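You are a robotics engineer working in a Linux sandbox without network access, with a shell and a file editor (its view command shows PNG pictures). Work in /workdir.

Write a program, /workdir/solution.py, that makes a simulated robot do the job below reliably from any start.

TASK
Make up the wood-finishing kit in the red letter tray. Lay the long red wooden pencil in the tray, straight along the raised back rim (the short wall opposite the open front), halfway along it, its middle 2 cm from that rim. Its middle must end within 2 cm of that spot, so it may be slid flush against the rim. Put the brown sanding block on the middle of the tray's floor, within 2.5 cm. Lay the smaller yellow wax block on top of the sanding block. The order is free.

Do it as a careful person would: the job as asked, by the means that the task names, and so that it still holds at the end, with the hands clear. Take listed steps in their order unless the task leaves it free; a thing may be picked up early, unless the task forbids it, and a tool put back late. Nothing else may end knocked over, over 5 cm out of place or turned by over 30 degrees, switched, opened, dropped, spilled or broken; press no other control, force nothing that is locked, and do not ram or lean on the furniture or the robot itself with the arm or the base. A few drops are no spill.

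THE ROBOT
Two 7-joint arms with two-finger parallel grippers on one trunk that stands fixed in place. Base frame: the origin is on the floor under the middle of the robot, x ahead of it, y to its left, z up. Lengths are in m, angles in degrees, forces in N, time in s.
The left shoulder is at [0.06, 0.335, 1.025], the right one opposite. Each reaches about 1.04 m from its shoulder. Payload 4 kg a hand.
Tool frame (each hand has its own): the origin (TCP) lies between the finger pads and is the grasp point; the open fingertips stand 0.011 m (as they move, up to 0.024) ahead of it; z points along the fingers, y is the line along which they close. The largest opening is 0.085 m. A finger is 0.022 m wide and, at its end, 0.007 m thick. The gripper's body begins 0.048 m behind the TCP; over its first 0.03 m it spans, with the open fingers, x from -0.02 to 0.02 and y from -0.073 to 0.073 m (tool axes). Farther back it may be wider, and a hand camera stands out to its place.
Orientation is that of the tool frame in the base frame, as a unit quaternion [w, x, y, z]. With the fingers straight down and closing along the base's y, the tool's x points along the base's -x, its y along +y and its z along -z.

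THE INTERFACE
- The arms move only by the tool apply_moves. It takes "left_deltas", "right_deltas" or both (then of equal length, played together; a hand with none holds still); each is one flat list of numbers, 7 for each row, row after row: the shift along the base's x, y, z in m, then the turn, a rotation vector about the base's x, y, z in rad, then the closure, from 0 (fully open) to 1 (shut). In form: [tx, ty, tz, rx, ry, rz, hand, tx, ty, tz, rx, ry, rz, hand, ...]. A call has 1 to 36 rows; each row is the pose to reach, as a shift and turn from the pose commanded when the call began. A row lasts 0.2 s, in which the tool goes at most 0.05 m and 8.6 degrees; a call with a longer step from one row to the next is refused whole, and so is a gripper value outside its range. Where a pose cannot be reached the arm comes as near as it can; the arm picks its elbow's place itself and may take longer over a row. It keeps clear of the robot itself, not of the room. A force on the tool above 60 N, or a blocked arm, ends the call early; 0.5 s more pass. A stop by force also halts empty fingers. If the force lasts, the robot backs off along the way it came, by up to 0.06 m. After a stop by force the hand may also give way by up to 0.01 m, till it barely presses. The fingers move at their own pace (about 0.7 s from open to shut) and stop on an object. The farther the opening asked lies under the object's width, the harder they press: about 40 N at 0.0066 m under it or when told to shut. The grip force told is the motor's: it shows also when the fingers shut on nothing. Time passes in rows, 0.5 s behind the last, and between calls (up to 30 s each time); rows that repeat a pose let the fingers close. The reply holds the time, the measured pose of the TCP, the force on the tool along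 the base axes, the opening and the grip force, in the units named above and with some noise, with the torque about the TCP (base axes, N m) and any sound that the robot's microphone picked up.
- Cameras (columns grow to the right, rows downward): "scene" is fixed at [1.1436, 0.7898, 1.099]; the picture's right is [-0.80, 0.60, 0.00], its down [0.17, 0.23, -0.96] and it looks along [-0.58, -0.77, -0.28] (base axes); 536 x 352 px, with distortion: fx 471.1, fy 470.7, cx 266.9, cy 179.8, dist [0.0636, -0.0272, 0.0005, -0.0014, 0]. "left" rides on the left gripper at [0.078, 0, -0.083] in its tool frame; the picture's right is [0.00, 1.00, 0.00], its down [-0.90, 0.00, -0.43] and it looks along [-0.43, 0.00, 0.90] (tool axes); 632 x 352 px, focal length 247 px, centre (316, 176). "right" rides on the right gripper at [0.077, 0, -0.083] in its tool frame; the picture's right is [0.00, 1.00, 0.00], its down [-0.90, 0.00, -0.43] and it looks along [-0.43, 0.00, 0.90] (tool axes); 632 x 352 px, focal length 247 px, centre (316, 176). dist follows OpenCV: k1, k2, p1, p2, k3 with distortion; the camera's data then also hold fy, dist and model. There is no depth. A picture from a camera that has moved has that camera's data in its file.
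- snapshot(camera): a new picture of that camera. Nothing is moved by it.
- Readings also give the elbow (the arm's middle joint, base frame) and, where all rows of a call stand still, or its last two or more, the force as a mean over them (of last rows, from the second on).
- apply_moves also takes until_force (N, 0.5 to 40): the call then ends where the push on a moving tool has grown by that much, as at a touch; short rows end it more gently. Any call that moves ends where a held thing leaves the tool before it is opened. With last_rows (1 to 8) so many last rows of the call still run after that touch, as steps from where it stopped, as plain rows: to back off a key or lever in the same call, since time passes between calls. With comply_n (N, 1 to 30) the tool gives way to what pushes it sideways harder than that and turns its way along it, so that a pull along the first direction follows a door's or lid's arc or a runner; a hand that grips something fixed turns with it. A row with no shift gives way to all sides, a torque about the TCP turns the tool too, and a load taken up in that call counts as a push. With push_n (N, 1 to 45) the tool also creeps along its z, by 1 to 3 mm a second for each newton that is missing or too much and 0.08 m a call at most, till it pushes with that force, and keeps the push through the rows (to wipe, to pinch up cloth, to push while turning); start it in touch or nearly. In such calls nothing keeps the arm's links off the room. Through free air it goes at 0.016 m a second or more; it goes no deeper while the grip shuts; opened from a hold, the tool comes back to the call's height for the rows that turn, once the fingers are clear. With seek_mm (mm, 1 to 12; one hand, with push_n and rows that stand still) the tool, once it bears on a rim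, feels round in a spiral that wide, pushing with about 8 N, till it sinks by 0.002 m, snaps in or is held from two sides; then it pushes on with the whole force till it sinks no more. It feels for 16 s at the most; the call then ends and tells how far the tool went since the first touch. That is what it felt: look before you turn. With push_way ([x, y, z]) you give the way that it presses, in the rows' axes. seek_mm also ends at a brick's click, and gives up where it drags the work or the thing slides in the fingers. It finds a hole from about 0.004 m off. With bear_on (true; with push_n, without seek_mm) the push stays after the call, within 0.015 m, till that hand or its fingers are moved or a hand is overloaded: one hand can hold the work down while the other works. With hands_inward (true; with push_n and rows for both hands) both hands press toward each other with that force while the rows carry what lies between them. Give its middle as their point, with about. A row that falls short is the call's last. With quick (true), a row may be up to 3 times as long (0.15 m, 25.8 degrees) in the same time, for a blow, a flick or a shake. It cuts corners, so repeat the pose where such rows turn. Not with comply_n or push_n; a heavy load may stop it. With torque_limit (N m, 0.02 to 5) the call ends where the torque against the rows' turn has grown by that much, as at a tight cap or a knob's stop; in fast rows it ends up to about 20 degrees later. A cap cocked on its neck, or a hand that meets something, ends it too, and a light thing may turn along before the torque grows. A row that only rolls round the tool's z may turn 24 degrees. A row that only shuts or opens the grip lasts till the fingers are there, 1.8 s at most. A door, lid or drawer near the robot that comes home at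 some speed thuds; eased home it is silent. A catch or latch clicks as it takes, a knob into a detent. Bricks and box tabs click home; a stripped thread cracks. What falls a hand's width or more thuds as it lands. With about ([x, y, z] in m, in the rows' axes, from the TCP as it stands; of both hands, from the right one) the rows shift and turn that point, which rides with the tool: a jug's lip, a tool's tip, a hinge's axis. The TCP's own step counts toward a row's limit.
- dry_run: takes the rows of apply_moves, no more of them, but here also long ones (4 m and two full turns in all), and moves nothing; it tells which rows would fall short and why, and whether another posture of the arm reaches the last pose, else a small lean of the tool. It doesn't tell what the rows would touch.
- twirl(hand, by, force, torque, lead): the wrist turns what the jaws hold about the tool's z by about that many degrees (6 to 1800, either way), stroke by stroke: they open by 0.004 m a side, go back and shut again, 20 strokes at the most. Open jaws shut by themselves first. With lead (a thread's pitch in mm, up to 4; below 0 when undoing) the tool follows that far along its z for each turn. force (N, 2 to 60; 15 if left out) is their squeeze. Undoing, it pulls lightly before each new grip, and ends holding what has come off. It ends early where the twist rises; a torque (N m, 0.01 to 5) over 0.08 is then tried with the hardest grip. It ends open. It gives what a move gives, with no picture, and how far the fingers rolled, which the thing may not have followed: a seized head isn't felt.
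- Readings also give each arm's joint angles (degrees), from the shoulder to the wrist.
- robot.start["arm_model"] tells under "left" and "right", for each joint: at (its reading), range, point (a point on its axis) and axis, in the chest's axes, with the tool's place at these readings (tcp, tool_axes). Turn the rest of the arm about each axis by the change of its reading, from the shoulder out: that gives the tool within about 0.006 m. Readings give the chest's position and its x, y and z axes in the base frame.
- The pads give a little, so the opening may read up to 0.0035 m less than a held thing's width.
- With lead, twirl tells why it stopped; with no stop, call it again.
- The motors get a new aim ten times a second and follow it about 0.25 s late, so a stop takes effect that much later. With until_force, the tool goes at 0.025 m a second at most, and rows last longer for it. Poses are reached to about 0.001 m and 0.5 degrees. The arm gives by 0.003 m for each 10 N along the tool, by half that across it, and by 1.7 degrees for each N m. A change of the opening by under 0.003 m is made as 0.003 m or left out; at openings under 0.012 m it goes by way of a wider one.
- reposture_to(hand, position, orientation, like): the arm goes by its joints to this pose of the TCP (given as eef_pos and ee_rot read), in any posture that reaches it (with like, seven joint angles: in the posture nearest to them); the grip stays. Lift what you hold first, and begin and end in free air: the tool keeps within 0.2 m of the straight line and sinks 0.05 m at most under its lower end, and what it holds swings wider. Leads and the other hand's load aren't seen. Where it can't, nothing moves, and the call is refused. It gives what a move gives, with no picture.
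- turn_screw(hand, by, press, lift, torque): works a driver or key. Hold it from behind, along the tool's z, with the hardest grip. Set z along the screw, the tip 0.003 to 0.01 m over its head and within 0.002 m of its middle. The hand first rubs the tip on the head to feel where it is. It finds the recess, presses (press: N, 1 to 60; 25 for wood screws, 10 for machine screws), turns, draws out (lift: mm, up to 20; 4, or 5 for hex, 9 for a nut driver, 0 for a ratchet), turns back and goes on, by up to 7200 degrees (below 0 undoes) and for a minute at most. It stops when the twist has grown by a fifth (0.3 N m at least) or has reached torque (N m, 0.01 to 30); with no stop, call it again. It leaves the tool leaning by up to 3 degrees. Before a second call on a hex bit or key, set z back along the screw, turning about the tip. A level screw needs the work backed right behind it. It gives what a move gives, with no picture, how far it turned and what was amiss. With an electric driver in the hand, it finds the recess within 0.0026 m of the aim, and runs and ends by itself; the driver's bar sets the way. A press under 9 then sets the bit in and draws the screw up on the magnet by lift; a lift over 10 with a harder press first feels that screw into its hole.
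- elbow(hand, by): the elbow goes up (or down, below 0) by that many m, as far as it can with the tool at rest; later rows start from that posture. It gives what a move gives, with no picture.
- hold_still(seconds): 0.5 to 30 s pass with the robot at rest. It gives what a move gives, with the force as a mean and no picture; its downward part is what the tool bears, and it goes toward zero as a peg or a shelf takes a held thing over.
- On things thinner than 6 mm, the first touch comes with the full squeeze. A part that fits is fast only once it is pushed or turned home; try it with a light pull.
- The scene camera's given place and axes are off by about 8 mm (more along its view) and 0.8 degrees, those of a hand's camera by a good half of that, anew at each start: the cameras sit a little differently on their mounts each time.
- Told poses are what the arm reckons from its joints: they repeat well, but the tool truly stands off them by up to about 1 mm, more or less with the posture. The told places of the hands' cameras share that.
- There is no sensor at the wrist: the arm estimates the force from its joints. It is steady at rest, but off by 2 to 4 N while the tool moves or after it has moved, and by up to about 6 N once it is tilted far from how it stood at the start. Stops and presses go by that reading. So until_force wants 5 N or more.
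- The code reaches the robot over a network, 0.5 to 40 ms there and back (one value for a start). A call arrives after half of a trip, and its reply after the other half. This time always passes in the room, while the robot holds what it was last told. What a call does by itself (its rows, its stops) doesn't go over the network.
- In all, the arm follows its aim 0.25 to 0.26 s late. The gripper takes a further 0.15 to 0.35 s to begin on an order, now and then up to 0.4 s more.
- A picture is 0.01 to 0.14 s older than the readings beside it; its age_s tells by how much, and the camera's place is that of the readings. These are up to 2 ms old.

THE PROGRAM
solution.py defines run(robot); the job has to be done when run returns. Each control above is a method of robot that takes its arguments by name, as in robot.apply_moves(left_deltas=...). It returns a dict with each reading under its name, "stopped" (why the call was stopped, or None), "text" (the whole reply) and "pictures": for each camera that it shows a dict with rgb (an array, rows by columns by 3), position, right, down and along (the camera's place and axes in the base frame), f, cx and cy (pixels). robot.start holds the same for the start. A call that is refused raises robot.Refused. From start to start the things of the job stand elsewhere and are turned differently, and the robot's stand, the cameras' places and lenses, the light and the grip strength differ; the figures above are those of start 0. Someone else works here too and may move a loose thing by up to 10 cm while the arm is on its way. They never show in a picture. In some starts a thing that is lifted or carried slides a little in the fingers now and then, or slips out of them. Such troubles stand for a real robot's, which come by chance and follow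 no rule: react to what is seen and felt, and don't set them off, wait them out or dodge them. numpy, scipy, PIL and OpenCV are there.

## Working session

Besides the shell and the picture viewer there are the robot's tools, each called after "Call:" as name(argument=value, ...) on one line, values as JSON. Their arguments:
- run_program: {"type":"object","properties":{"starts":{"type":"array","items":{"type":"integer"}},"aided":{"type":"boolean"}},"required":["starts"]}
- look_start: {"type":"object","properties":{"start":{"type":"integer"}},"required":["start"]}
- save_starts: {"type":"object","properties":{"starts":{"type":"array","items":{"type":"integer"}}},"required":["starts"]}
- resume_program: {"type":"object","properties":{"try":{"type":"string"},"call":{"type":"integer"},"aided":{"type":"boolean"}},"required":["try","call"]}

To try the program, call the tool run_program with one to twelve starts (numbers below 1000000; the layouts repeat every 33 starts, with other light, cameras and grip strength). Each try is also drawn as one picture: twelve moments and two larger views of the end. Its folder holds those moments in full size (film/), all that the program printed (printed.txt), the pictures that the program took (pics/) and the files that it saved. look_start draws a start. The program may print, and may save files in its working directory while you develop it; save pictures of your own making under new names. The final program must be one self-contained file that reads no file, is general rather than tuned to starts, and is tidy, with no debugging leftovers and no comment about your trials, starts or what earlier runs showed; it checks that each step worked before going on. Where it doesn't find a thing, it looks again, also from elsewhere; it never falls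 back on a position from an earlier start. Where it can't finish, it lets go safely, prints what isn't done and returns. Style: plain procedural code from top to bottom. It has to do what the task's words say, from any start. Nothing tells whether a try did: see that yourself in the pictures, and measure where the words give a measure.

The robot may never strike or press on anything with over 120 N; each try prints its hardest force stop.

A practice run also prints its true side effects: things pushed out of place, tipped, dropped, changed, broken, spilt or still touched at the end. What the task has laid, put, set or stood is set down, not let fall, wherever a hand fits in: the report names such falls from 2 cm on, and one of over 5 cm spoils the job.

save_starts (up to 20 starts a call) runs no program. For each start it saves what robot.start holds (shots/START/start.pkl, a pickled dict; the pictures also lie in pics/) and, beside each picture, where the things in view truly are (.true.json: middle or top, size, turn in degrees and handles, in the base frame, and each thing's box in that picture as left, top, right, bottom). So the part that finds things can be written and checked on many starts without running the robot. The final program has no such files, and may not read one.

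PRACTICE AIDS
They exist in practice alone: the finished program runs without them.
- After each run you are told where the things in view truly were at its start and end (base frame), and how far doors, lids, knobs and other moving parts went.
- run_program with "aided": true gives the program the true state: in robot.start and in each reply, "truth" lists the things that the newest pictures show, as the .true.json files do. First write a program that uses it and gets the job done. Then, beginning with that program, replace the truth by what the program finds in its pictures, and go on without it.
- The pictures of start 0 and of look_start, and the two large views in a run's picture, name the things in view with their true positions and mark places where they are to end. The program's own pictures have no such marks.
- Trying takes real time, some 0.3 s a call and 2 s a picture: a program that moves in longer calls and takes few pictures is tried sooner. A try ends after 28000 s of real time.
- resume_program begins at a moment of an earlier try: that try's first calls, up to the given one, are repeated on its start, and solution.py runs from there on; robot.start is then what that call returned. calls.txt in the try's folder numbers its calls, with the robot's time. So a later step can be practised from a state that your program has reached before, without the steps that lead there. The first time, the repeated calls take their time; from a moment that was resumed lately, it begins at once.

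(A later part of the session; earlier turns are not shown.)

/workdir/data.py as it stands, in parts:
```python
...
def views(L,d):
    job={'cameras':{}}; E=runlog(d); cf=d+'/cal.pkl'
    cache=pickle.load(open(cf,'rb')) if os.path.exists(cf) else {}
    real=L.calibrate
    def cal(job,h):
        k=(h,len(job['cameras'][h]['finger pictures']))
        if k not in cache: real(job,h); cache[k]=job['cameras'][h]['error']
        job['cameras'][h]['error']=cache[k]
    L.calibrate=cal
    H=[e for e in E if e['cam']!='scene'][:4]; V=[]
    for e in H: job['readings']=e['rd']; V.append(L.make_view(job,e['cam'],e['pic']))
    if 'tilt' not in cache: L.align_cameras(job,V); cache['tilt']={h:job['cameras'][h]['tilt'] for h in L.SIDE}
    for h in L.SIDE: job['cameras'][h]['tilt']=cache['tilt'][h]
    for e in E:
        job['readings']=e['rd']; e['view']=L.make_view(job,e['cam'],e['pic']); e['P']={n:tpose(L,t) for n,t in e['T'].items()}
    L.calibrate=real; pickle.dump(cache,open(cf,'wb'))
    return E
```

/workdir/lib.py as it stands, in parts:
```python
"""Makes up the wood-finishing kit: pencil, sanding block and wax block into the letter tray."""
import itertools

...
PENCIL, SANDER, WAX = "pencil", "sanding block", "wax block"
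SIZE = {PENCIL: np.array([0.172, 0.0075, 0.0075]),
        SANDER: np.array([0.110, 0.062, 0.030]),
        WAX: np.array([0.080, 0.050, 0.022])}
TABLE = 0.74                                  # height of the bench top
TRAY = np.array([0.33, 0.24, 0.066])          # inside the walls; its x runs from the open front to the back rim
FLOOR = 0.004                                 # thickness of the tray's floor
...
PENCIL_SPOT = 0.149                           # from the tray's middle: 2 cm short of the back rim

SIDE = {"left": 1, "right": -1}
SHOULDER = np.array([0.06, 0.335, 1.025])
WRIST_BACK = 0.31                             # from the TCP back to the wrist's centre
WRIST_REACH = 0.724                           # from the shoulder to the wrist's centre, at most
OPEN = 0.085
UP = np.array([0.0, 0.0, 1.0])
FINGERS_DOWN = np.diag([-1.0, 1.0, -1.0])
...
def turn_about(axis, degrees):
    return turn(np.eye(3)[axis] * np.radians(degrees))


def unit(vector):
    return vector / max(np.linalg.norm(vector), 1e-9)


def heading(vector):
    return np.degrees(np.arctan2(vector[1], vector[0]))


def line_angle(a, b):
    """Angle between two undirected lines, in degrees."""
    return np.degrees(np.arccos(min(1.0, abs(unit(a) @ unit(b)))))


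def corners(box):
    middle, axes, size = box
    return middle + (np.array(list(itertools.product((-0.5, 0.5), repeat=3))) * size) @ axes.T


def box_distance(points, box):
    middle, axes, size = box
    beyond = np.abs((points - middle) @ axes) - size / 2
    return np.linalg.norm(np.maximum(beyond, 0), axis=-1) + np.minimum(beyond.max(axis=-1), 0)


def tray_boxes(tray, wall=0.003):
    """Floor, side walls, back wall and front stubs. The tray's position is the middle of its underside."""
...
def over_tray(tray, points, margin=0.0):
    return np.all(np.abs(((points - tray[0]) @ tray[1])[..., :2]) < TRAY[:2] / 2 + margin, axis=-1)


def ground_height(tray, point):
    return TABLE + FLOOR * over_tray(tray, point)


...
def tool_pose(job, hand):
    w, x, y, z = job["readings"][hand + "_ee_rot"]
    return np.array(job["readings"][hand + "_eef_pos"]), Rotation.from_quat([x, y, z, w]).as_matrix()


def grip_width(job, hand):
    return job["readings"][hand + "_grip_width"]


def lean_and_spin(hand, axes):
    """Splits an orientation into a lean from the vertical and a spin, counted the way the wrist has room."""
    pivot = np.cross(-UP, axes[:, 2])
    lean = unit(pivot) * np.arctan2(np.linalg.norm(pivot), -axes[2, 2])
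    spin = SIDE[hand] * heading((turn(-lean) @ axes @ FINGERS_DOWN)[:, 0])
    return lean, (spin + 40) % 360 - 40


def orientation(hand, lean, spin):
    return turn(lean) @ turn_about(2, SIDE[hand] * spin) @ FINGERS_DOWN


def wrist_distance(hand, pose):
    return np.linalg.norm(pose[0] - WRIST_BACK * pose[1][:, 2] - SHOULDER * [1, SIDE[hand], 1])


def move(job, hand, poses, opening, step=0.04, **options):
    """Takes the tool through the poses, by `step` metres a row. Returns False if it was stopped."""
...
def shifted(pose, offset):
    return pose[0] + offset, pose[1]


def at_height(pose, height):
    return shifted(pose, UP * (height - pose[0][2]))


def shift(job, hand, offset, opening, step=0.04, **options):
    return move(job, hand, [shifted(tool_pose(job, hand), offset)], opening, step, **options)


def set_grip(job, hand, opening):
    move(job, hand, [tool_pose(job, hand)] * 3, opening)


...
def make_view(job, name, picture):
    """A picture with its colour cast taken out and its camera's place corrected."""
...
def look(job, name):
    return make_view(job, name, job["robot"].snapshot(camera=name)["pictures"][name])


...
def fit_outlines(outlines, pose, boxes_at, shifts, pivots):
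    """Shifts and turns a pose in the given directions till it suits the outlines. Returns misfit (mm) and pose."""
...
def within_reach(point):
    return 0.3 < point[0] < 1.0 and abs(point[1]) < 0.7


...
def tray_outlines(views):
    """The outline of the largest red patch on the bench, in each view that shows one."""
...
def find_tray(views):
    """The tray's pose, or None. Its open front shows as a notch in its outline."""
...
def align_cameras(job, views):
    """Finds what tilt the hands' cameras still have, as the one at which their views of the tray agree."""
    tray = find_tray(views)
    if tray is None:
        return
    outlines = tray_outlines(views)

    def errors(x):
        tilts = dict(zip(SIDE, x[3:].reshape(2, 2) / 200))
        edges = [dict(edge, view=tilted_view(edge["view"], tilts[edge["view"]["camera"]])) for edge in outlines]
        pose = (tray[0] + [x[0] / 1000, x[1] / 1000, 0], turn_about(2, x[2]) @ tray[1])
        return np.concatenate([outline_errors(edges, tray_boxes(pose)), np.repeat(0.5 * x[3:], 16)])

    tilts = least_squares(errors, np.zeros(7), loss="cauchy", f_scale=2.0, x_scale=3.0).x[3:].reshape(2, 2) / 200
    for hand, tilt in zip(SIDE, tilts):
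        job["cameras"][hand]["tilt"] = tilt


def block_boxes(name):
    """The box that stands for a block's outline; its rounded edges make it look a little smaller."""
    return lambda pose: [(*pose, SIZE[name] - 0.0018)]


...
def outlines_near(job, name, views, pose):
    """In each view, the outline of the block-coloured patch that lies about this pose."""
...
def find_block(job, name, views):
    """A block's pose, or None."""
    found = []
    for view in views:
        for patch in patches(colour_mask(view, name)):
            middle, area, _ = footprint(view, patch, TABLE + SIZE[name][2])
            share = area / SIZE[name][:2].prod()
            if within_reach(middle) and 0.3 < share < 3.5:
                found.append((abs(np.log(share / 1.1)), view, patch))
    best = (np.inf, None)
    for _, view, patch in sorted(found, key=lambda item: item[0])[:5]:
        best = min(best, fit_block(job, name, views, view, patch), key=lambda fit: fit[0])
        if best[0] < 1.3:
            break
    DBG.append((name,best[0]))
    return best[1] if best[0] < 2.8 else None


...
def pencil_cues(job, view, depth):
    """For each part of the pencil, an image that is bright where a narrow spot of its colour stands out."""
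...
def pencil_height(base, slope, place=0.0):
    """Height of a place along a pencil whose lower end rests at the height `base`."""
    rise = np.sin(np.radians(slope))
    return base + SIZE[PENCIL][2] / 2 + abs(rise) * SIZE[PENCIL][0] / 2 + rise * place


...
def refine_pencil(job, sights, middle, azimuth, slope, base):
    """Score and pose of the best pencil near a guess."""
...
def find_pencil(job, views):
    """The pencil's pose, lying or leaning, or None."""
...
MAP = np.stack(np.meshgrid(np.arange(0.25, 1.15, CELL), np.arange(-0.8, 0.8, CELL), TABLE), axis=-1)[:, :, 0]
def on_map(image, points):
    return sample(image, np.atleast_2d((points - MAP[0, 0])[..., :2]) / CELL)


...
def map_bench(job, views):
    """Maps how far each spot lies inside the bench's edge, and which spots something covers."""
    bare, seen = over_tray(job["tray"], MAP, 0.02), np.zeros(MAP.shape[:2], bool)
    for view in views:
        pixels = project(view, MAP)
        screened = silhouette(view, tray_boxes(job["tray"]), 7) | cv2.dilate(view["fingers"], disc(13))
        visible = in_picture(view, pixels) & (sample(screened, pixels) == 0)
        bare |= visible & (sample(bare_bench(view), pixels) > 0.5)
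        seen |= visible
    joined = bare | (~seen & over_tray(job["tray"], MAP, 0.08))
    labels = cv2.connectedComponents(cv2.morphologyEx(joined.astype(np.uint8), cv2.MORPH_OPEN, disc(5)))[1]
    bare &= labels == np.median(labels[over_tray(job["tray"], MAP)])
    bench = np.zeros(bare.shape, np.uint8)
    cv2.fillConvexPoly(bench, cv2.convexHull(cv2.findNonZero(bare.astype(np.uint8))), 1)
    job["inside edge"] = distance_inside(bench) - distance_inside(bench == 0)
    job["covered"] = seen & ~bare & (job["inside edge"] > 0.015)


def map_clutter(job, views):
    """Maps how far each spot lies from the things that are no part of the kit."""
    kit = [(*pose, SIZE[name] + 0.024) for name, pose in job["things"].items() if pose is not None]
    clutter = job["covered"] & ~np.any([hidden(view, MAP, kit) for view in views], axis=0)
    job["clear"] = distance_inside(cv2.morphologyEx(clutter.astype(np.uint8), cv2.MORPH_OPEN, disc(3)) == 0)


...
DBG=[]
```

View /workdir/v/m.png

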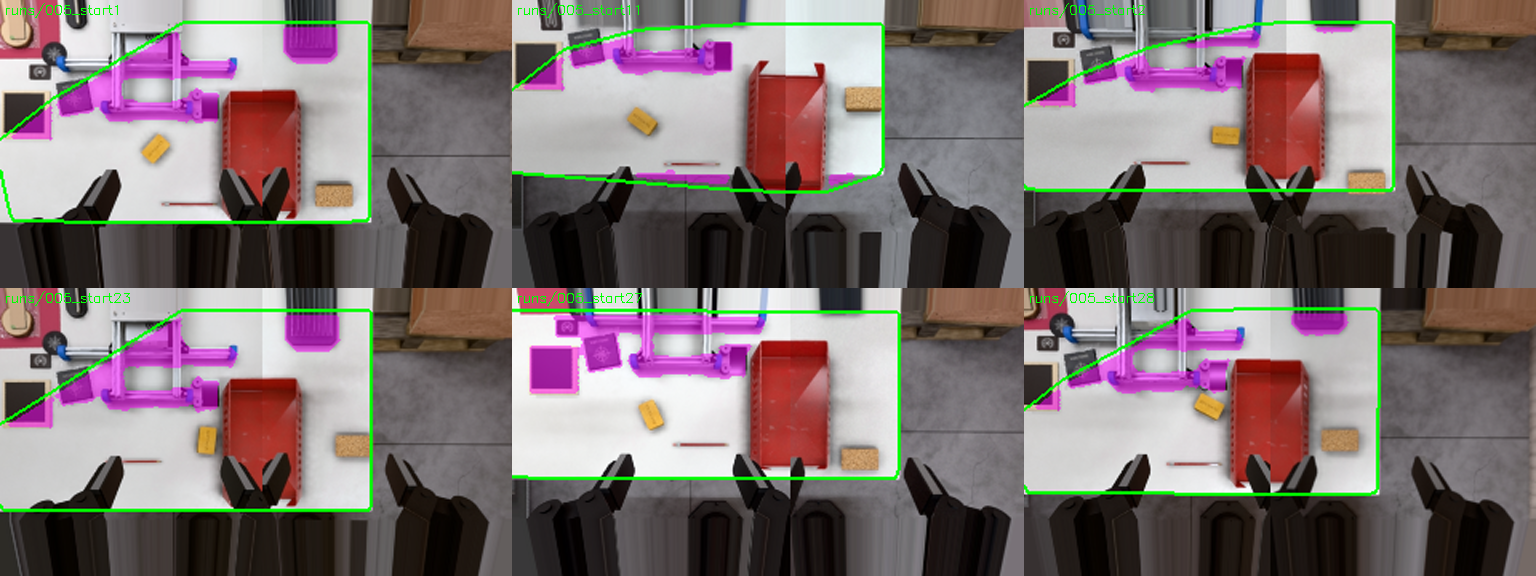

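```bash
cd /workdir && python3 - <<'E'
import re
p='parts/b4_bench.py'; s=open(p).read()
s=s.replace('''    bare, seen = over_tray(job["tray"], MAP, 0.02), np.zeros(MAP.shape[:2], bool)
''','''    bare, seen = np.zeros((2, *MAP.shape[:2]), bool)
''')
s=s.replace('''    job["covered"] = seen & ~bare & (job["inside edge"] > 0.015)''','''    job["covered"] = seen & ~bare & (job["inside edge"] > 0.015)''')
open(p,'w').write(s)
E
cat > parts/c_plan.py <<'E'

# ---------------------------------------------------------------- choosing grasps

def fingertip_reach(opening):
    """How far the fingertips stand ahead of the TCP; they swing forward as they close."""
    return np.sqrt(0.0575 ** 2 - (opening / 2 - 0.0055) ** 2) - 0.033


@functools.lru_cache(maxsize=None)
def hand_spheres(opening):
    """Fingers, links, palm, wrist and camera as spheres (x, y, z, radius) in the tool frame."""
    half, tip = opening / 2, fingertip_reach(opening)
    swing = 0.8 * (1 - opening / OPEN) - 0.12
    knuckle = (half + 0.0255, tip - 0.051)
    crank = (0.0306 + 0.0317 * np.cos(swing), -0.0835 + 0.0317 * np.sin(swing))
    bars = [((half + 0.004, tip - 0.004), (half + 0.004, tip - 0.036), 0.007, 0.0045),
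            ((half + 0.007, tip - 0.01), (half + 0.008, tip - 0.04), 0.003, 0.005),
            ((half + 0.008, tip - 0.045), knuckle, 0.007, 0.0065),
            (knuckle, crank, 0.008, 0.0065),
            ((half + 0.0075, tip - 0.0445), (0.0132, -0.0775), 0.014, 0.006)]
    spheres = [(0, 0, z, 0.042) for z in np.arange(-0.105, -WRIST_BACK, -0.02)]
    spheres += [(0.083, 0, -0.094, 0.033), (0.05, 0, -0.12, 0.025)]
    for start, end, depth, radius in bars:
        spheres += [(x, sign * y, z, radius) for y, z in np.linspace(start, end, 7)
                    for x in (-depth, 0, depth) for sign in (1, -1)]
    return np.array(spheres)


def obstacles(job, *ignored):
    """The tray's walls and the things of the kit, as boxes."""
    things = [(*pose, SIZE[name]) for name, pose in job["things"].items() if name not in ignored and pose is not None]
    return tray_boxes(job["tray"], 0.0075)[1:] + things


def idle_hand(job, hand):
    """A box round the other hand."""
    position, axes = tool_pose(job, "right" if hand == "left" else "left")
    return position + axes @ [0.03, 0, -0.17], axes, np.array([0.2, 0.17, 0.42])


def crowding(job, pose, opening, boxes):
    """Cost of the hand's standing close to things in this pose; infinite where it would touch one."""
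    spheres = hand_spheres(opening)
    points = pose[0] + spheres[:, :3] @ pose[1].T
    heights = points[:, 2] - spheres[:, 3] - ground_height(job["tray"], points)
    gap = min((box_distance(points, box) - spheres[:, 3]).min() for box in boxes)
    if gap < 0.001 or heights.min() < -0.001:
        return np.inf
    over_clutter = np.clip(1 - on_map(job["clear"], points) / 0.01, 0, 1) * np.clip(1 - heights / 0.1, 0, 1)
    return (max(0.0, 0.012 - gap) / 0.005) ** 2 + 8 * over_clutter.max()


def strain(hand, pose):
    """Cost of a pose for the arm; infinite where it is out of reach."""
    distance, spin = wrist_distance(hand, pose), lean_and_spin(hand, pose[1])[1]
    if not 0.3 < distance < WRIST_REACH or not 25 < spin < 275 or pose[1][2, 2] > -0.55:
        return np.inf
    return (max(0.0, distance - 0.69) / 0.02) ** 2 + (max(0.0, abs(spin - 135) - 60) / 50) ** 2


def hands_for(job, name):
    """The hands that need not reach across the tray for a thing."""
    return [hand for hand in SIDE if SIDE[hand] * (job["things"][name][0] - job["tray"][0])[1] > -TRAY[1] / 2]


def grasp_pose(name, pose, grasp, roll):
    """Tool pose that holds a thing lying in `pose`, rolled about the line that runs between the pads."""
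    frame = pose[1] @ turn_about(2, grasp["spin"]) @ FINGERS_DOWN
    axes = frame @ turn_about(0, roll) @ turn_about(1, grasp["pitch"])
    below_middle = SIZE[name][2] / 2 - grasp["tip height"]
    pitch = np.radians(grasp["pitch"])
    beyond_middle = (below_middle - 0.011 * abs(np.sin(pitch))) / np.cos(pitch)
    lower_finger = (grasp["width"] / 2 + 0.0075) * abs(np.sin(np.radians(roll)))
    lift = lower_finger - below_middle * (1 - np.cos(np.radians(roll)))
    middle = pose[0] + frame @ [grasp["offset"], 0, -lift]
    return middle - axes[:, 2] * (fingertip_reach(grasp["width"]) - beyond_middle), axes


@functools.lru_cache(maxsize=None)
def grasp_choices(name):
    """The ways to hold a thing, the plainest first."""
    if name == PENCIL:
        spins, pitches, offsets, tips = (0, 180), range(-20, 21, 5), np.arange(-4, 5) * 0.015, (0.0005,)
        easy = np.array([8, 0.03, 4, 0.004])
    else:
        spins, pitches, offsets = (0, 90, 180, 270), range(-42, 43, 6), np.arange(-2, 3) * SIZE[name][0] / 8
        tips, easy = (0.004, SIZE[name][2] / 2 - 0.001), np.array([24, 0.01, 5, 0.004])
    grasps = []
    for spin, pitch, offset, roll, tip in itertools.product(spins, pitches, offsets, range(-12, 13, 4), tips):
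        endwise = spin % 180 != 0
        width = SIZE[name][0 if endwise else 1]
        bite = SIZE[name][2] - tip - (width + 0.0075) * abs(np.sin(np.radians(roll)))
        if width < OPEN - 0.004 and bite > SIZE[name][2] / 3:
            cost = 5 * endwise + np.sum((np.array([pitch, offset, roll, tip - tips[0]]) / easy) ** 2)
            grasps.append({"spin": spin, "pitch": pitch, "offset": offset, "roll": roll, "tip height": tip,
                           "width": width, "cost": cost})
    return sorted(grasps, key=lambda grasp: grasp["cost"])


def goal_pose(job, name, spin=0):
    """Where a thing belongs, turned by `spin` from the direction of the rim, the tray or the sanding block."""
    if name == WAX:
        base, axes = job["things"][SANDER]
        return base + UP * (SIZE[SANDER][2] + SIZE[WAX][2]) / 2, turn_about(2, heading(axes[:, 0]) + spin)
    base, axes = job["tray"]
    if name == SANDER:
        return base + UP * (FLOOR + SIZE[SANDER][2] / 2), turn_about(2, spin) @ axes
    return base + axes @ [PENCIL_SPOT, 0, FLOOR + SIZE[PENCIL][2] / 2], turn_about(2, 90 + spin) @ axes


def put_pose(job, name, grasp, spin, roll):
    """Tool pose for setting a thing down; the pencil a little short, which leaves the fingers room at the rim."""
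    short = job["tray"][1][:, 0] * 0.004 * (name == PENCIL)
    return grasp_pose(name, shifted(goal_pose(job, name, spin), -short), grasp, roll)


def release_opening(name, grasp):
    return min(OPEN, grasp["width"] + (0.009 if name == PENCIL else 0.018))


def best_take(job, hand, name, grasp):
    """Cost and opening for taking a thing up with this grasp."""
    pose = grasp_pose(name, job["things"][name], grasp, grasp["roll"])
    effort, best = strain(hand, pose), (np.inf, OPEN)
    for spare, tightness in ((0.024, 0), (0.012, 1), (0.008, 2.5)):
        if effort + tightness < best[0]:
            opening = min(OPEN, grasp["width"] + spare)
            boxes = obstacles(job, name) + [idle_hand(job, hand)]
            best = min(best, (effort + tightness + crowding(job, pose, opening, boxes), opening))
    return best


def best_put(job, hand, name, grasp):
    """Cost, spin and roll for setting a thing down with this grasp. Only the round pencil may change its roll."""
    boxes = obstacles(job, name, SANDER if name == WAX else None) + [idle_hand(job, hand)]
    spins = (0, 180) if name == PENCIL else (0, 180, 90, 270)
    rolls = range(-50, 51, 5) if name == PENCIL else (grasp["roll"],)
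    best = (np.inf, 0, 0)
    for spin, roll in itertools.product(spins, rolls):
        pose = put_pose(job, name, grasp, spin, roll)
        effort = strain(hand, pose) + (roll / 35) ** 2 + 4 * (spin % 180 != 0)
        if effort < best[0]:
            best = min(best, (effort + crowding(job, pose, release_opening(name, grasp), boxes), spin, roll))
    return best


def plan_transfer(job, name):
    """The cheapest way to take a thing up and set it down in its place, or None."""
    limit, plan = 28, None
    for grasp, hand in itertools.product(grasp_choices(name), hands_for(job, name)):
        if grasp["cost"] >= limit:
            break
        take_cost, opening = best_take(job, hand, name, grasp)
        if grasp["cost"] + take_cost < limit:
            put_cost, spin, roll = best_put(job, hand, name, grasp)
            if grasp["cost"] + take_cost + put_cost < limit:
                limit = grasp["cost"] + take_cost + put_cost
                plan = dict(grasp, hand=hand, opening=opening, put=put_pose(job, name, grasp, spin, roll), tilt=roll)
    DBG.append(('plan', limit))
    return plan


# ---------------------------------------------------------------- choosing how to slide what can't be grasped

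def lies_flat(pose):
    return abs(pose[1][2, 2]) > np.cos(np.radians(10))


def stands_up(pose):
    return abs(pose[1][2, 2]) < 0.3


def level(vector):
    return unit(vector * [1, 1, 0])


def ways_to_free(job, name):
    """Directions and lengths by which a thing can slide to more room and easier reach, the best first."""
    position, axes = job["things"][name]
    if name == PENCIL:
        ways = [turn_about(2, angle) @ level(axes[:, 1]) for angle in range(0, 360, 90)]
    elif stands_up((position, axes)):
        ways = [sign * level(axes[:, 2]) for sign in (1, -1)]
    else:
        ways = [turn_about(2, angle) @ job["tray"][1][:, 0] for angle in range(0, 360, 30)]
    outline_points = np.array(list(itertools.product(np.linspace(-0.5, 0.5, 13), (-0.5, 0, 0.5), (-0.5, 0.5))))
    points = (position + (outline_points * SIZE[name]) @ axes.T) * [1, 1, 0] + UP * (TABLE + 0.008)
    lengths = np.arange(0, 0.125, 0.005)
    found = []
    for way in ways:
        paths = points + lengths[:, None, None] * way
        middles = paths.mean(axis=1)
        gaps = [box_distance(paths, box).min(axis=1) for box in obstacles(job, name)]
        gaps += [on_map(job["clear"], paths).min(axis=1), on_map(job["inside edge"], middles) - 0.02]
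        gaps = np.array(gaps)
        free = np.cumsum(np.any(gaps < np.minimum(gaps[:, :1], 0.008) - 0.003, axis=0)) == 0
        stretch = np.hypot(middles[:, 0] - SHOULDER[0], np.abs(middles[:, 1]) - SHOULDER[1])
        trouble = np.maximum(0.06 - gaps, 0).sum(axis=0) + np.maximum(stretch - 0.72, 0) + 0.2 * lengths
        trouble[~free | (lengths < 0.02)] = np.inf
        if np.isfinite(trouble.min()):
            found.append((trouble.min(), way, lengths[np.argmin(trouble)]))
    return [item[1:] for item in sorted(found, key=lambda item: item[0])]


def slide_contacts(job, name, way, length):
    """Where the fingertips may slide a thing from: cost, spot, line of the fingers, pitches, stroke and manner."""
    pose = position, axes = job["things"][name]
    across = np.cross(UP, way)
    if name == PENCIL:
        skew = np.radians(line_angle(axes[:, 0], across))
        for along in (0, -0.025, 0.025, -0.05, 0.05):
            spot = position + axes[:, 0] * along
            if lies_flat(pose) and skew < 0.6:
                behind = 0.022 + 0.04 * np.tan(skew)
                yield (100 * abs(along), spot - way * behind - UP * 0.003, across, (0, -42, 42),
                       length + behind - 0.012, "sweep")
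            for ahead in (-0.005, 0.001, 0.005, 0.009):
                rolling = 1 + np.cos(skew)
                yield (12 + 100 * abs(along) + 300 * ahead, spot + way * ahead + UP * 0.002, level(axes[:, 0]),
                       (0, -12, 12), min(length * rolling, 0.06), "press")
        return
    if stands_up(pose):
        top = corners((*pose, SIZE[name]))[:, 2].max()
        spot = position - way * (SIZE[name][2] / 2 + 0.018) + UP * (top - position[2] - 0.012)
        yield 0, spot, across, range(-42, 43, 14), 0.04, "tip over"
    upward = np.argmax(np.abs(axes[2]))
    normal = axes[:, upward] * np.sign(axes[2, upward])
    for ahead, line in itertools.product((0, 0.012), (across, way, *job["tray"][1].T[:2])):
        spot = position + normal * SIZE[name][upward] / 2 + ahead * (way - normal * (way @ normal))
        yield 6 + 200 * ahead, spot, line, range(-36, 37, 12), length, "press"


def plan_slide(job, name, way, length):
    """The cheapest way to slide a thing with the fingertips, or None."""
    limit, plan = np.inf, None
    for hand, (cost, spot, line, pitches, stroke, manner) in itertools.product(
            hands_for(job, name), slide_contacts(job, name, way, length)):
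        boxes = obstacles(job, name) + [idle_hand(job, hand)]
        opening = 0.06 if manner == "sweep" else 0.02
        for spin, pitch in itertools.product((0, 180), pitches):
            axes = turn_about(2, heading(line) + 90 + spin) @ FINGERS_DOWN @ turn_about(1, pitch)
            start = spot + UP * 0.011 * abs(axes[2, 0]) - axes[:, 2] * fingertip_reach(opening)
            total = cost + (pitch / 30) ** 2
            if total < limit:
                poses = [(start + way * part, axes) for part in np.linspace(0, stroke, 4)]
                total += max(strain(hand, pose) + crowding(job, pose, opening, boxes) for pose in poses)
            if total < limit:
                limit = total
                plan = {"hand": hand, "start": (start, axes), "stroke": way * stroke, "opening": opening,
                        "manner": manner}
    return plan

E
cat > parts/d_job.py <<'E'

# ---------------------------------------------------------------- looking over the bench

def go_to_lookout(job, hand, lookout=LOOKOUTS[0]):
    """Raises the hand clear of everything and takes it to where its camera looks down on the bench."""
    here = tool_pose(job, hand)
    position = job["middle"] + np.array(lookout) * [1, SIDE[hand], 1]
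    if np.linalg.norm(position - here[0]) > 0.02:
        there = (position, orientation(hand, np.radians([0, -35, 0]), 180))
        move(job, hand, [at_height(here, max(here[0][2], TABLE + 0.16)), there, there], OPEN)


def get_bearings(job):
    """Finds the tray and sets the cameras' places right. Returns False if there is no tray to be seen."""
    views = [make_view(job, hand, job["robot"].start["pictures"][hand]) for hand in SIDE]
    job["tray"] = find_tray(views)
    for lookout in LOOKOUTS:
        if job["tray"] is not None:
            job["middle"] = job["tray"][0]
        for hand in SIDE:
            go_to_lookout(job, hand, lookout)
            views.append(look(job, hand))
            go_to_lookout(job, hand)
        job["tray"] = find_tray(views)
        if job["tray"] is not None:
            align_cameras(job, views)
            job["middle"] = job["tray"][0]
            return True
    return False


def survey(job, thorough=False):
    """Finds the tray and the three things. Where one is missing or doesn't lie flat, it looks from elsewhere too."""
    views = []
    job["things"] = dict.fromkeys(SIZE)
    for hand in SIDE:
        go_to_lookout(job, hand)
    for count, lookout in enumerate(LOOKOUTS):
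        for hand in SIDE:
            go_to_lookout(job, hand, lookout)
            views.append(look(job, hand))
            go_to_lookout(job, hand)
        tray = find_tray(views)
        if tray is None:
            continue
        job["tray"], job["things"] = tray, dict.fromkeys(SIZE)
        map_bench(job, views)
        for name in (SANDER, WAX):
            job["things"][name] = find_block(job, name, views)
        job["things"][PENCIL] = find_pencil(job, views)
        map_clutter(job, views)
        poses = job["things"].values()
        if all(pose is not None for pose in poses) and (count > 0 or not thorough and all(map(lies_flat, poses))):
            return


def look_closely(job, hand, name):
    """The thing's pose as the hand sees it from just above, or None if it no longer lies about there."""
    view, pose = look(job, hand), job["things"][name]
    seen = close_pencil(job, view, pose) if name == PENCIL else close_block(job, name, view, pose)
    if seen is None or np.linalg.norm(seen[0] - pose[0]) > 0.012 or line_angle(seen[1][:, 0], pose[1][:, 0]) > 10:
        return None
    return seen


def in_place(job, name):
    pose = job["things"][name]
    if pose is None or name == WAX and job["things"][SANDER] is None:
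        return False
    position, axes = goal_pose(job, name)
    straight = name != PENCIL or line_angle(pose[1][:, 0], axes[:, 0]) < 6
    return lies_flat(pose) and straight and np.linalg.norm(pose[0] - position) < TOLERANCE[name]


# ---------------------------------------------------------------- handling the things

def backed_off(pose, distance):
    """The pose drawn upward without the pads' moving across their own plane."""
    closing = pose[1][:, 1]
    return shifted(pose, unit(UP - closing * closing[2]) * distance)


def come_down(job, hand, pose, opening):
    """Goes over a pose and feels its way down to it. Returns False if it doesn't get there."""
    height = max(pose[0][2], CLEAR_HEIGHT)
    return (move(job, hand, [at_height(pose, height + 0.05), at_height(pose, height)], opening)
            and move(job, hand, [pose], opening, 0.005, until_force=8)
            and np.linalg.norm(tool_pose(job, hand)[0] - pose[0]) < 0.008)


def touch_down(job, hand, depth, opening):
    """Lowers the hand slowly till it bears on something. Returns False if it meets nothing."""
    return not shift(job, hand, -UP * depth, opening, 0.002, until_force=6)


def withdraw(job, hand, opening):
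    """Draws the fingers back along themselves, then up."""
    here = tool_pose(job, hand)
    back = shifted(here, UP * 0.005 - here[1][:, 2] * 0.03)
    move(job, hand, [back, at_height(back, max(back[0][2], CLEAR_HEIGHT))], opening, 0.012)


def holds(job, plan):
    return abs(grip_width(job, plan["hand"]) - plan["width"]) < 0.004 + 0.05 * plan["width"]


def take(job, name, plan, trust_survey):
    """Grasps a thing. Returns what went wrong, or None."""
    hand, opening = plan["hand"], plan["opening"]
    hover = max(SIZE[name][2] + 0.01, 0.02)
    if not come_down(job, hand, backed_off(grasp_pose(name, job["things"][name], plan, plan["roll"]), hover), opening):
        return "the way down to it is barred"
    seen = look_closely(job, hand, name)
    if seen is None and not trust_survey:
        return "it no longer lies where it was seen"
    grasp = grasp_pose(name, seen or job["things"][name], plan, plan["roll"])
    last = 0.005 if name == PENCIL and lies_flat(job["things"][name]) else 0
    if not move(job, hand, [backed_off(grasp, hover - 0.003), backed_off(grasp, last)], opening, 0.004, until_force=8):
        return "the fingers met something"
    if last:
        if not touch_down(job, hand, 0.025, opening):
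            return "the fingers found no ground"
        shift(job, hand, UP * (0.002 + (opening - plan["width"]) / 2 * abs(grasp[1][2, 1]) * 0), opening)
    set_grip(job, hand, 0)
    if not holds(job, plan):
        set_grip(job, hand, opening)
        return "the fingers didn't close on it"
    return None


def carry_path(job, name, plan):
    """Poses that take the held thing over the walls to just above its place."""
    here, put = tool_pose(job, plan["hand"]), plan["put"]
    thing = corners((*job["things"][name], SIZE[name]))
    sweep = np.linspace(thing, thing + put[0] - here[0], 30) * [1, 1, 0]
    tops = [corners(box)[:, 2].max() for box in obstacles(job, name)
            if box_distance(sweep + UP * box[0][2], box).min() < (0.005 if name == PENCIL else 0.025)]
    underside = max(tops + [TABLE + FLOOR]) + 0.015
    raised = shifted(here, UP * max(underside - thing[:, 2].min(), 0.012))
    height = max(raised[0][2], put[0][2] + underside - goal_pose(job, name)[0][2] + SIZE[name][2] / 2)
    if name != PENCIL:
        return [at_height(here, height), at_height(put, height)]
    along = job["tray"][1][:, 0]
    entry = shifted(put, -along * np.clip((put[0] - here[0]) @ along, 0.02, 0.24))
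    if any(over_tray(job["tray"], pose[0]) for other, pose in job["things"].items() if pose and other != PENCIL):
        return [at_height(here, height), at_height(put, height)]
    return [at_height(here, height), at_height(entry, height), shifted(entry, UP * 0.015), shifted(put, UP * 0.012)]


def let_go(job, hand, opening, tilt=0):
    """Opens the fingers where the held thing has touched down, and withdraws."""
    eased = shifted(tool_pose(job, hand), UP * (0.001 + 0.005 * abs(np.sin(np.radians(tilt)))))
    move(job, hand, [eased] * 3, opening)
    withdraw(job, hand, opening)


def transfer(job, name, plan, trust_survey):
    """Takes a thing up and sets it down in its place. Returns what went wrong, or None."""
    hand, opening = plan["hand"], release_opening(name, plan)
    trouble = take(job, name, plan, trust_survey)
    if trouble:
        withdraw(job, hand, plan["opening"])
        return trouble
    origin, path = tool_pose(job, hand), carry_path(job, name, plan)
    arrived = (move(job, hand, path, 0, 0.03) and holds(job, plan)
               and move(job, hand, [shifted(plan["put"], UP * 0.006)], 0, 0.005, until_force=8))
    if not holds(job, plan) or "left the tool" in (job["readings"]["stopped"] or ""):
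        withdraw(job, hand, plan["opening"])
        return "it slipped out of the fingers"
    if not arrived and np.linalg.norm(tool_pose(job, hand)[0] - plan["put"][0]) > 0.02:
        back = [at_height(tool_pose(job, hand), path[0][0][2]), path[0]]
        if move(job, hand, back, 0, 0.02):
            touch_down(job, hand, path[0][0][2] - origin[0][2] + 0.02, 0)
        let_go(job, hand, plan["opening"])
        return "its way is barred"
    if arrived:
        touch_down(job, hand, 0.05, 0)
    let_go(job, hand, opening, plan["tilt"])
    return None


def slide(job, plan):
    """Slides a thing with the fingertips. Returns False if they couldn't get at it."""
    hand, opening, manner = plan["hand"], plan["opening"], plan["manner"]
    above = 0 if manner == "tip over" else 0.015
    there = come_down(job, hand, shifted(plan["start"], UP * above), opening)
    if there and above:
        there = touch_down(job, hand, 0.04, opening)
    if there and manner == "press":
        there = shift(job, hand, plan["stroke"], opening, 0.005, push_n=6, push_way=[0, 0, -1])
    elif there:
        start = shifted(tool_pose(job, hand), UP * 0.002)
        there = move(job, hand, [start, shifted(start, plan["stroke"])], opening, 0.005, until_force=10)
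    shift(job, hand, UP * 0.012, opening, 0.004)
    withdraw(job, hand, opening)
    return there


def slide_choices(job, name):
    """Ways and lengths to slide a thing: the pencil on to its spot if that lies straight ahead, else to more room."""
    choices = ways_to_free(job, name)
    position, axes = pose = job["things"][name]
    along, across = job["tray"][1].T[:2]
    if name == PENCIL and lies_flat(pose) and line_angle(axes[:, 0], across) < 30:
        offset = goal_pose(job, name)[0] - position
        if abs(offset @ across) < 0.012 and offset @ along < PENCIL_SPOT:
            choices.insert(0, (along, offset @ along + 0.003))
    return choices


def work_on(job, name):
    """One try at a thing: it is put in its place, or, if it can't be grasped where it lies, slid."""
    position = job["things"][name][0]
    tries = sum(np.linalg.norm(position - spot) < 0.006 for spot in job["tried"][name])
    job["tried"][name].append(position)
    plan = plan_transfer(job, name) if tries % 3 < 2 else None
    if plan:
        trouble = transfer(job, name, plan, tries > 0)
        print(f"{name}: {trouble or 'set down'}")
        return trouble is None
    plans = filter(None, (plan_slide(job, name, *choice) for choice in slide_choices(job, name)))
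    plans = list(itertools.islice(plans, tries + 1))
    slid = bool(plans) and slide(job, plans[tries % len(plans)])
    print(f"{name}: can't be grasped where it lies; {'slid it' if slid else 'could not slide it'}")
    return False


# ---------------------------------------------------------------- the job

def next_thing(job):
    """The first thing that is out of place and can be worked on, or None."""
    for name in (PENCIL, SANDER, WAX):
        ready = job["things"][name] is not None and (name != WAX or in_place(job, SANDER))
        if ready and not in_place(job, name) and len(job["tried"][name]) < MOST_TRIES:
            return name
    return None


def run(robot):
    job = {"robot": robot, "readings": robot.start, "cameras": {}, "tray": None, "things": dict.fromkeys(SIZE),
           "middle": np.array([0.7, 0.0, TABLE]), "tried": {name: [] for name in SIZE}}
    if not get_bearings(job):
        print("Not done: the tray wasn't found.")
        return
    survey(job)
    while name := next_thing(job):
        survey(job, thorough=not work_on(job, name))
    undone = [name for name in SIZE if not in_place(job, name)]
    print("Not in place: " + ", ".join(undone) if undone else "The kit is made up.")
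E
python3 - <<'E'
p='/workdir/parts/a_head.py'; s=open(p).read()
s=s.replace("import itertools","import functools\nimport itertools")
s=s.replace('''
SIDE = {''','''TOLERANCE = {PENCIL: 0.0165, SANDER: 0.018, WAX: 0.014}
MOST_TRIES = 14                               # for each thing
CLEAR_HEIGHT = TABLE + 0.115                  # with the TCP here, the fingers pass over the tray's walls
LOOKOUTS = ((-0.14, 0.26, 0.33), (-0.09, 0.05, 0.27), (-0.06, 0.38, 0.25), (-0.22, 0.16, 0.25))  # from the tray

SIDE = {''',1)
open(p,'w').write(s)
p='/workdir/parts/b2_fit.py'; s=open(p).read()
s=s.replace('''    tray = find_tray(views)
    if tray is None:
        return
    outlines = tray_outlines(views)
''','''    tray, outlines = job["tray"], tray_outlines(views)
''')
s=s.replace('''            if within_reach(middle) and 0.3 < share < 3.5:''','''            if within_reach(middle) and on_map(job["inside edge"], middle) > -0.02 and 0.3 < share < 3.5:''')
s+='''

def close_block(job, name, view, pose):
    """A block's pose made more exact by a close view, or None if that doesn't show it there."""
    outlines = outlines_near(job, name, [view], pose)
    if not outlines:
        return None
    misfit, pose = fit_outlines(outlines, pose, block_boxes(name), np.eye(3)[:2], UP[None])
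    DBG.append((name,misfit))
    return pose if misfit < 2.8 else None

'''
open(p,'w').write(s)
p='/workdir/parts/b3_pencil.py'; s=open(p).read()
s=s.rstrip()+'''


def close_pencil(job, view, pose):
    """The pencil's pose made more exact by a close view, or None if that doesn't show it there."""
    middle, way = pose[0], pose[1][:, 0]
    sights = [(view, pencil_cues(job, view, (middle - view["position"]) @ view["axes"][:, 2]))]
    slope = round(np.degrees(np.arcsin(way[2])), 1)
    score, pose = refine_pencil(job, sights, middle, heading(way), slope, middle[2] - pencil_height(0, slope) - 1e-4)
    DBG.append((PENCIL,score))
    return pose if score > 1.1 else None

'''
open(p,'w').write(s)
p='/workdir/data.py'; s=open(p).read()
s=s.replace("if 'tilt' not in cache: L.align","if 'tilt' not in cache: job['tray']=L.find_tray(V); L.align")
open(p,'w').write(s)
E
cat > mk.sh <<'E'
cd /workdir; (cat parts/a_head.py parts/b?_*.py parts/c_plan.py parts/d_job.py; echo; echo "DBG=[]") > lib.py
cat lib.py parts/devwrap.py > solution.py
E
sh mk.sh
cat > ctest.py <<'E'
import lib as L, time, sys
from lib import *
from data import *
rng=np.random.default_rng(0)
for d in sys.argv[1:]:
    E=views(L,d); print(d)
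    for e in E:
        if e['cam']=='scene': continue
        tcp=np.array(e['rd'][e['cam']+'_eef_pos'])
        for n in SIZE:
            if n not in e['P']: continue
            q=e['P'][n]
            if np.linalg.norm((tcp-q[0])[:2])<0.05 and 0.025<tcp[2]-q[0][2]<0.07:
                job={'tray':e['P']['tray'],'things':{k:e['P'].get(k) for k in SIZE}}
                st=(q[0]+[*rng.normal(0,0.003,2),0],turn_about(2,rng.normal(0,2))@q[1]); DBG.clear()
                r=[close_pencil(job,e['view'],(st[0],turn_about(2,a)@st[1])) for a in (0,180)] if n==PENCIL else [close_block(job,n,e['view'],st)]
                k=int(np.argmax([x[1] for x in DBG])) if n==PENCIL else 0; p=r[k]
                print('  ',e['i'],n,np.round((p[0]-q[0])@q[1]*1000,1) if p else None,round(line_angle(p[1][:,0],q[1][:,0]),1) if p else '',np.round([x[1] for x in DBG],2),'in tray' if over_tray(job['tray'],q[0]) else '')
E
python3 ctest.py runs/005_*
```

```text
runs/005_start1
   10 pencil [-1.2  1.  -0.2] 0.1 [2.78 1.75] 
   27 pencil [ 0.4 -3.  -0.1] 0.0 [2.06 0.87] in tray
   41 pencil [-1.1  2.1 -0.1] 0.1 [2.46 1.24] in tray
   58 pencil [-0.7 -2.2 -0.1] 0.1 [1.78 0.63] in tray
   85 sanding block [0.2 0.7 0. ] 0.5 [0.21] 
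runs/005_start11
   10 pencil [-2.3  1.1 -0.2] 0.5 [2.2  1.78] 
   30 sanding block [ 0.1 -1.4  0. ] 0.2 [0.42] 
   49 wax block [-0.6  0.4  0. ] 0.1 [0.6] 
   56 sanding block [-1.2  0.1  0. ] 0.8 [0.24] in tray
runs/005_start2
   10 pencil [-1.4  1.3 -0.2] 0.0 [2.87 1.8 ] 
   30 sanding block [-0.9  0.1  0. ] 0.3 [0.43] 
   46 sanding block [-0.5 -0.5  0. ] 0.8 [0.38] 
   65 wax block [0.4 0.3 0. ] 0.2 [0.52] 
   85 wax block [0.8 0.8 0. ] 0.4 [0.59] 
   92 sanding block [ 0.1 -0.3  0. ] 0.6 [0.21] in tray
runs/005_start23
   10 pencil [-2.8  1.6 -0.2] 0.1 [3.1  2.05] 
   30 sanding block [-0.2 -0.7  0. ] 0.1 [0.45] 
   49 wax block [-0.8 -1.3  0. ] 0.9 [1.02] 
   56 sanding block [-0.4  0.6  0. ] 0.2 [0.32] in tray
runs/005_start27
   10 pencil [-0.7  1.  -0.2] 0.2 [2.87 1.93] 
   37 sanding block [-0.8  0.9  0. ] 0.0 [0.34] 
   56 wax block [-0.  -0.5  0. ] 0.5 [0.65] 
   63 sanding block [-1.   1.2  0. ] 0.5 [0.3] in tray
runs/005_start28
   10 pencil [-1.6  0.6 -0.2] 0.0 [2.83 1.68] 
   30 sanding block [-0.5 -1.4  0. ] 0.0 [0.69] 
   49 wax block [-0.3  0.6  0. ] 0.3 [0.53] 
   56 sanding block [-0.6  0.9  0. ] 0.0 [0.28] in tray
```

Call:
run_program(starts=[34,35,44,56], aided=true)

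```text
start 34: the program ran to its end; ended at 313 s after 132 calls; force stops 0; side effects: none; picture: runs/008_start34/film.png
truly, at the start (base frame, m): pencil middle [0.51, 0.206, 0.744], turned -90.0 degrees; offcut tray top [0.66, -0.02, 0.744], turned -90.0 degrees; sanding block middle [0.539, -0.247, 0.755], turned -90.0 degrees; beeswax block middle [0.681, 0.308, 0.751], turned -42.0 degrees; letter tray middle [0.66, -0.02, 0.772], turned -90.0 degrees; grey spacer middle [0.788, 0.183, 0.748], turned -90.0 degrees; metal card middle [0.819, 0.141, 0.743], turned -90.0 degrees; grey spacer middle [0.847, 0.183, 0.748], turned -90.0 degrees
truly, at the end (base frame, m): pencil middle [0.805, -0.025, 0.748], turned -91.0 degrees; offcut tray top [0.66, -0.02, 0.744], turned -90.0 degrees; sanding block middle [0.659, -0.024, 0.759], turned 177.0 degrees; beeswax block middle [0.659, -0.019, 0.785], turned -5.0 degrees; grey spacer middle [0.788, 0.183, 0.748], turned -90.0 degrees; letter tray middle [0.66, -0.02, 0.772], turned -90.0 degrees
truly, parts that move: amber laser shield slides from 0 (shut) to 165 (open) mm: 165 at the start, 165 to 165 on the way, 165 at the end
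pencil: set down
sanding block: it no longer lies where it was seen
sanding block: it slipped out of the fingers
sanding block: set down
wax block: it slipped out of the fingers
wax block: it slipped out of the fingers
wax block: it slipped out of the fingers
wax block: set down
The kit is made up.

start 35: the program ran to its end; ended at 113 s after 49 calls; force stops 0; side effects: none; picture: runs/008_start35/film.png
truly, at the start (base frame, m): pencil middle [0.638, 0.365, 0.744], turned -90.0 degrees; offcut tray top [0.76, -0.02, 0.744], turned -90.0 degrees; sanding block middle [0.577, -0.273, 0.755], turned -90.0 degrees; beeswax block middle [0.721, 0.17, 0.751], turned -94.0 degrees
truly, at the end (base frame, m): pencil middle [0.906, -0.025, 0.748], turned -91.0 degrees; offcut tray top [0.761, -0.02, 0.744], turned -90.0 degrees; sanding block middle [0.76, -0.021, 0.759], turned 179.0 degrees; beeswax block middle [0.763, -0.024, 0.785], turned 0.0 degrees; grey spacer middle [0.888, 0.184, 0.748], turned -90.0 degrees; letter tray middle [0.761, -0.02, 0.772], turned -90.0 degrees
pencil: set down
sanding block: set down
wax block: set down
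The kit is made up.

start 44: the program ran to its end; ended at 282 s after 115 calls; force stops 0; side effects: none; picture: runs/008_start44/film.png
truly, at the start (base frame, m): pencil middle [0.633, 0.236, 0.744], turned -90.0 degrees; offcut tray top [0.735, -0.059, 0.744], turned 88.0 degrees; sanding block middle [0.829, -0.299, 0.755], turned -90.0 degrees; beeswax block middle [0.762, 0.385, 0.751], turned -126.0 degrees; letter tray middle [0.735, -0.059, 0.772], turned 88.0 degrees
truly, at the end (base frame, m): pencil middle [0.587, -0.057, 0.748], turned -92.0 degrees; offcut tray top [0.735, -0.059, 0.744], turned 88.0 degrees; sanding block middle [0.732, -0.06, 0.759], turned 180.0 degrees; beeswax block middle [0.732, -0.062, 0.785], turned 179.0 degrees; letter tray middle [0.735, -0.059, 0.772], turned 88.0 degrees
truly, parts that move: amber laser shield slides from 0 (shut) to 165 (open) mm: 165 at the start, 165 to 165 on the way, 165 at the end
pencil: it slipped out of the fingers
pencil: set down
sanding block: it slipped out of the fingers
wax block: it slipped out of the fingers
wax block: it slipped out of the fingers
wax block: set down
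The kit is made up.

start 56: the program ran to its end; ended at 139 s after 62 calls; force stops 0; side effects: none; picture: runs/008_start56/film.png
truly, at the start (base frame, m): pencil middle [0.606, 0.381, 0.744], turned -90.0 degrees; offcut tray top [0.66, -0.02, 0.744], turned -90.0 degrees; sanding block middle [0.652, -0.304, 0.755], turned -90.0 degrees; beeswax block middle [0.67, 0.156, 0.751], turned 174.0 degrees; letter tray middle [0.66, -0.02, 0.772], turned -90.0 degrees; grey spacer middle [0.788, 0.183, 0.748], turned -90.0 degrees; metal card middle [0.819, 0.141, 0.743], turned -90.0 degrees; metal card middle [0.818, 0.14, 0.74], turned -90.0 degrees
truly, at the end (base frame, m): pencil middle [0.807, -0.023, 0.748], turned -90.0 degrees; offcut tray top [0.66, -0.02, 0.744], turned -90.0 degrees; sanding block middle [0.659, -0.021, 0.759], turned 180.0 degrees; beeswax block middle [0.66, -0.021, 0.785], turned 180.0 degrees; grey spacer middle [0.788, 0.183, 0.748], turned -90.0 degrees; letter tray middle [0.66, -0.02, 0.772], turned -90.0 degrees
pencil: set down
sanding block: set down
wax block: it no longer lies where it was seen
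wax block: set down
The kit is made up.
```

```bash
cd /workdir && python3 trace.py runs/008_start44 runs/008_start34
```

```text
runs/008_start44
16 47.3 STOP stopped in row 7 (left hand): the held thing left the tool;  [0.6322, 0.1823, 0.8504] [('heard', 'thud')]
16 47.3 P [0.631, 0.197, 0.744] -90.0 18 l [-41 -15  98] w0.0
34 94.3 P [0.613, -0.042, 0.825] -93.0 4 l [45  0 40] w0.0064
35 98.0 P [0.588, -0.057, 0.755] -93.0 4 l [44  0 39] w0.0064
36 100.2 P [0.588, -0.058, 0.748] -93.0 4 l [45  1 38] w0.0069
53 147.9 S [0.733, -0.06, 0.836] 179.0 0 r [-2 -1 17] w0.0652
54 149.9 STOP stopped in row 9 (right hand): the held thing left the tool; [0.732, -0.0576, 0.8155] []
54 149.9 S [0.731, -0.06, 0.759] 180.0 0 r [-13  -9  54] w0.0517
70 186.6 STOP stopped in row 7 (left hand): the held thing left the tool;  [0.75, 0.2686, 0.8488] []
70 186.6 W [0.757, 0.327, 0.751] -132.0 0 l [ 13 -39 107] w0.0196
86 222.6 STOP stopped in row 6 (left hand): the held thing left the tool;  [0.7492, 0.2563, 0.8491] []
86 222.6 W [0.754, 0.32, 0.751] -135.0 0 l [ 13 -46 107] w0.0196
102 260.4 W [0.734, -0.06, 0.823] 180.0 0 l [-2  1 26] w0.05
103 262.7 W [0.733, -0.062, 0.785] 179.0 0 l [-2  0 27] w0.05
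runs/008_start34
16 41.2 P [0.803, -0.025, 0.764] -91.0 44 l [ 4  0 23] w0.0068
17 42.2 P [0.804, -0.026, 0.759] -90.0 44 l [ 4  0 23] w0.0068
18 44.6 P [0.805, -0.026, 0.75] -91.0 45 l [ 4  0 23] w0.0068
19 45.8 P [0.805, -0.025, 0.748] -91.0 36 l [ 3  2 28] w0.0168
25 62.1 S [0.616, -0.279, 0.755] -92.0 0 r [-32  78  47] w0.0852
42 106.3 STOP stopped in row 15 (right hand): the held thing left the tool [0.6563, -0.0368, 0.8437] []
42 106.3 S [0.651, -0.054, 0.759] 170.0 0 r [-6 16 85] w0.0444
58 144.2 S [0.657, -0.022, 0.774] 180.0 0 r [-1  1  8] w0.062
59 145.1 S [0.658, -0.021, 0.764] 180.0 0 r [-1  0  9] w0.062
60 146.9 S [0.658, -0.02, 0.759] 180.0 0 r [-1  0  9] w0.062
77 184.1 STOP stopped in row 14 (left hand): the held thing left the tool; [0.6589, 0.0201, 0.8462] []
77 184.1 S [0.658, -0.024, 0.759] 177.0 0 l [-5 45 87] w0.008
77 184.1 W [0.654, 0.034, 0.755] -1.0 180 l [-15 -12  90] w0.008
93 223.2 STOP stopped in row 4 (left hand): the held thing left the tool;  [0.6542, 0.0095, 0.8183] []
108 260.4 W [0.651, 0.033, 0.755] -2.0 180 l [-2  0 17] w0.0808
109 261.8 STOP stopped in row 4 (left hand): the held thing left the tool;  [0.6541, 0.0089, 0.8194] []
109 261.8 W [0.655, 0.043, 0.755] -6.0 180 l [-50   3  53] w0.0232
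125 302.9 W [0.658, -0.016, 0.801] -6.0 179 r [7 0 8] w0.0808
126 303.9 W [0.659, -0.019, 0.791] -5.0 180 r [6 1 7] w0.0808
127 305.8 W [0.659, -0.019, 0.785] -5.0 180 r [6 0 7] w0.0808
```

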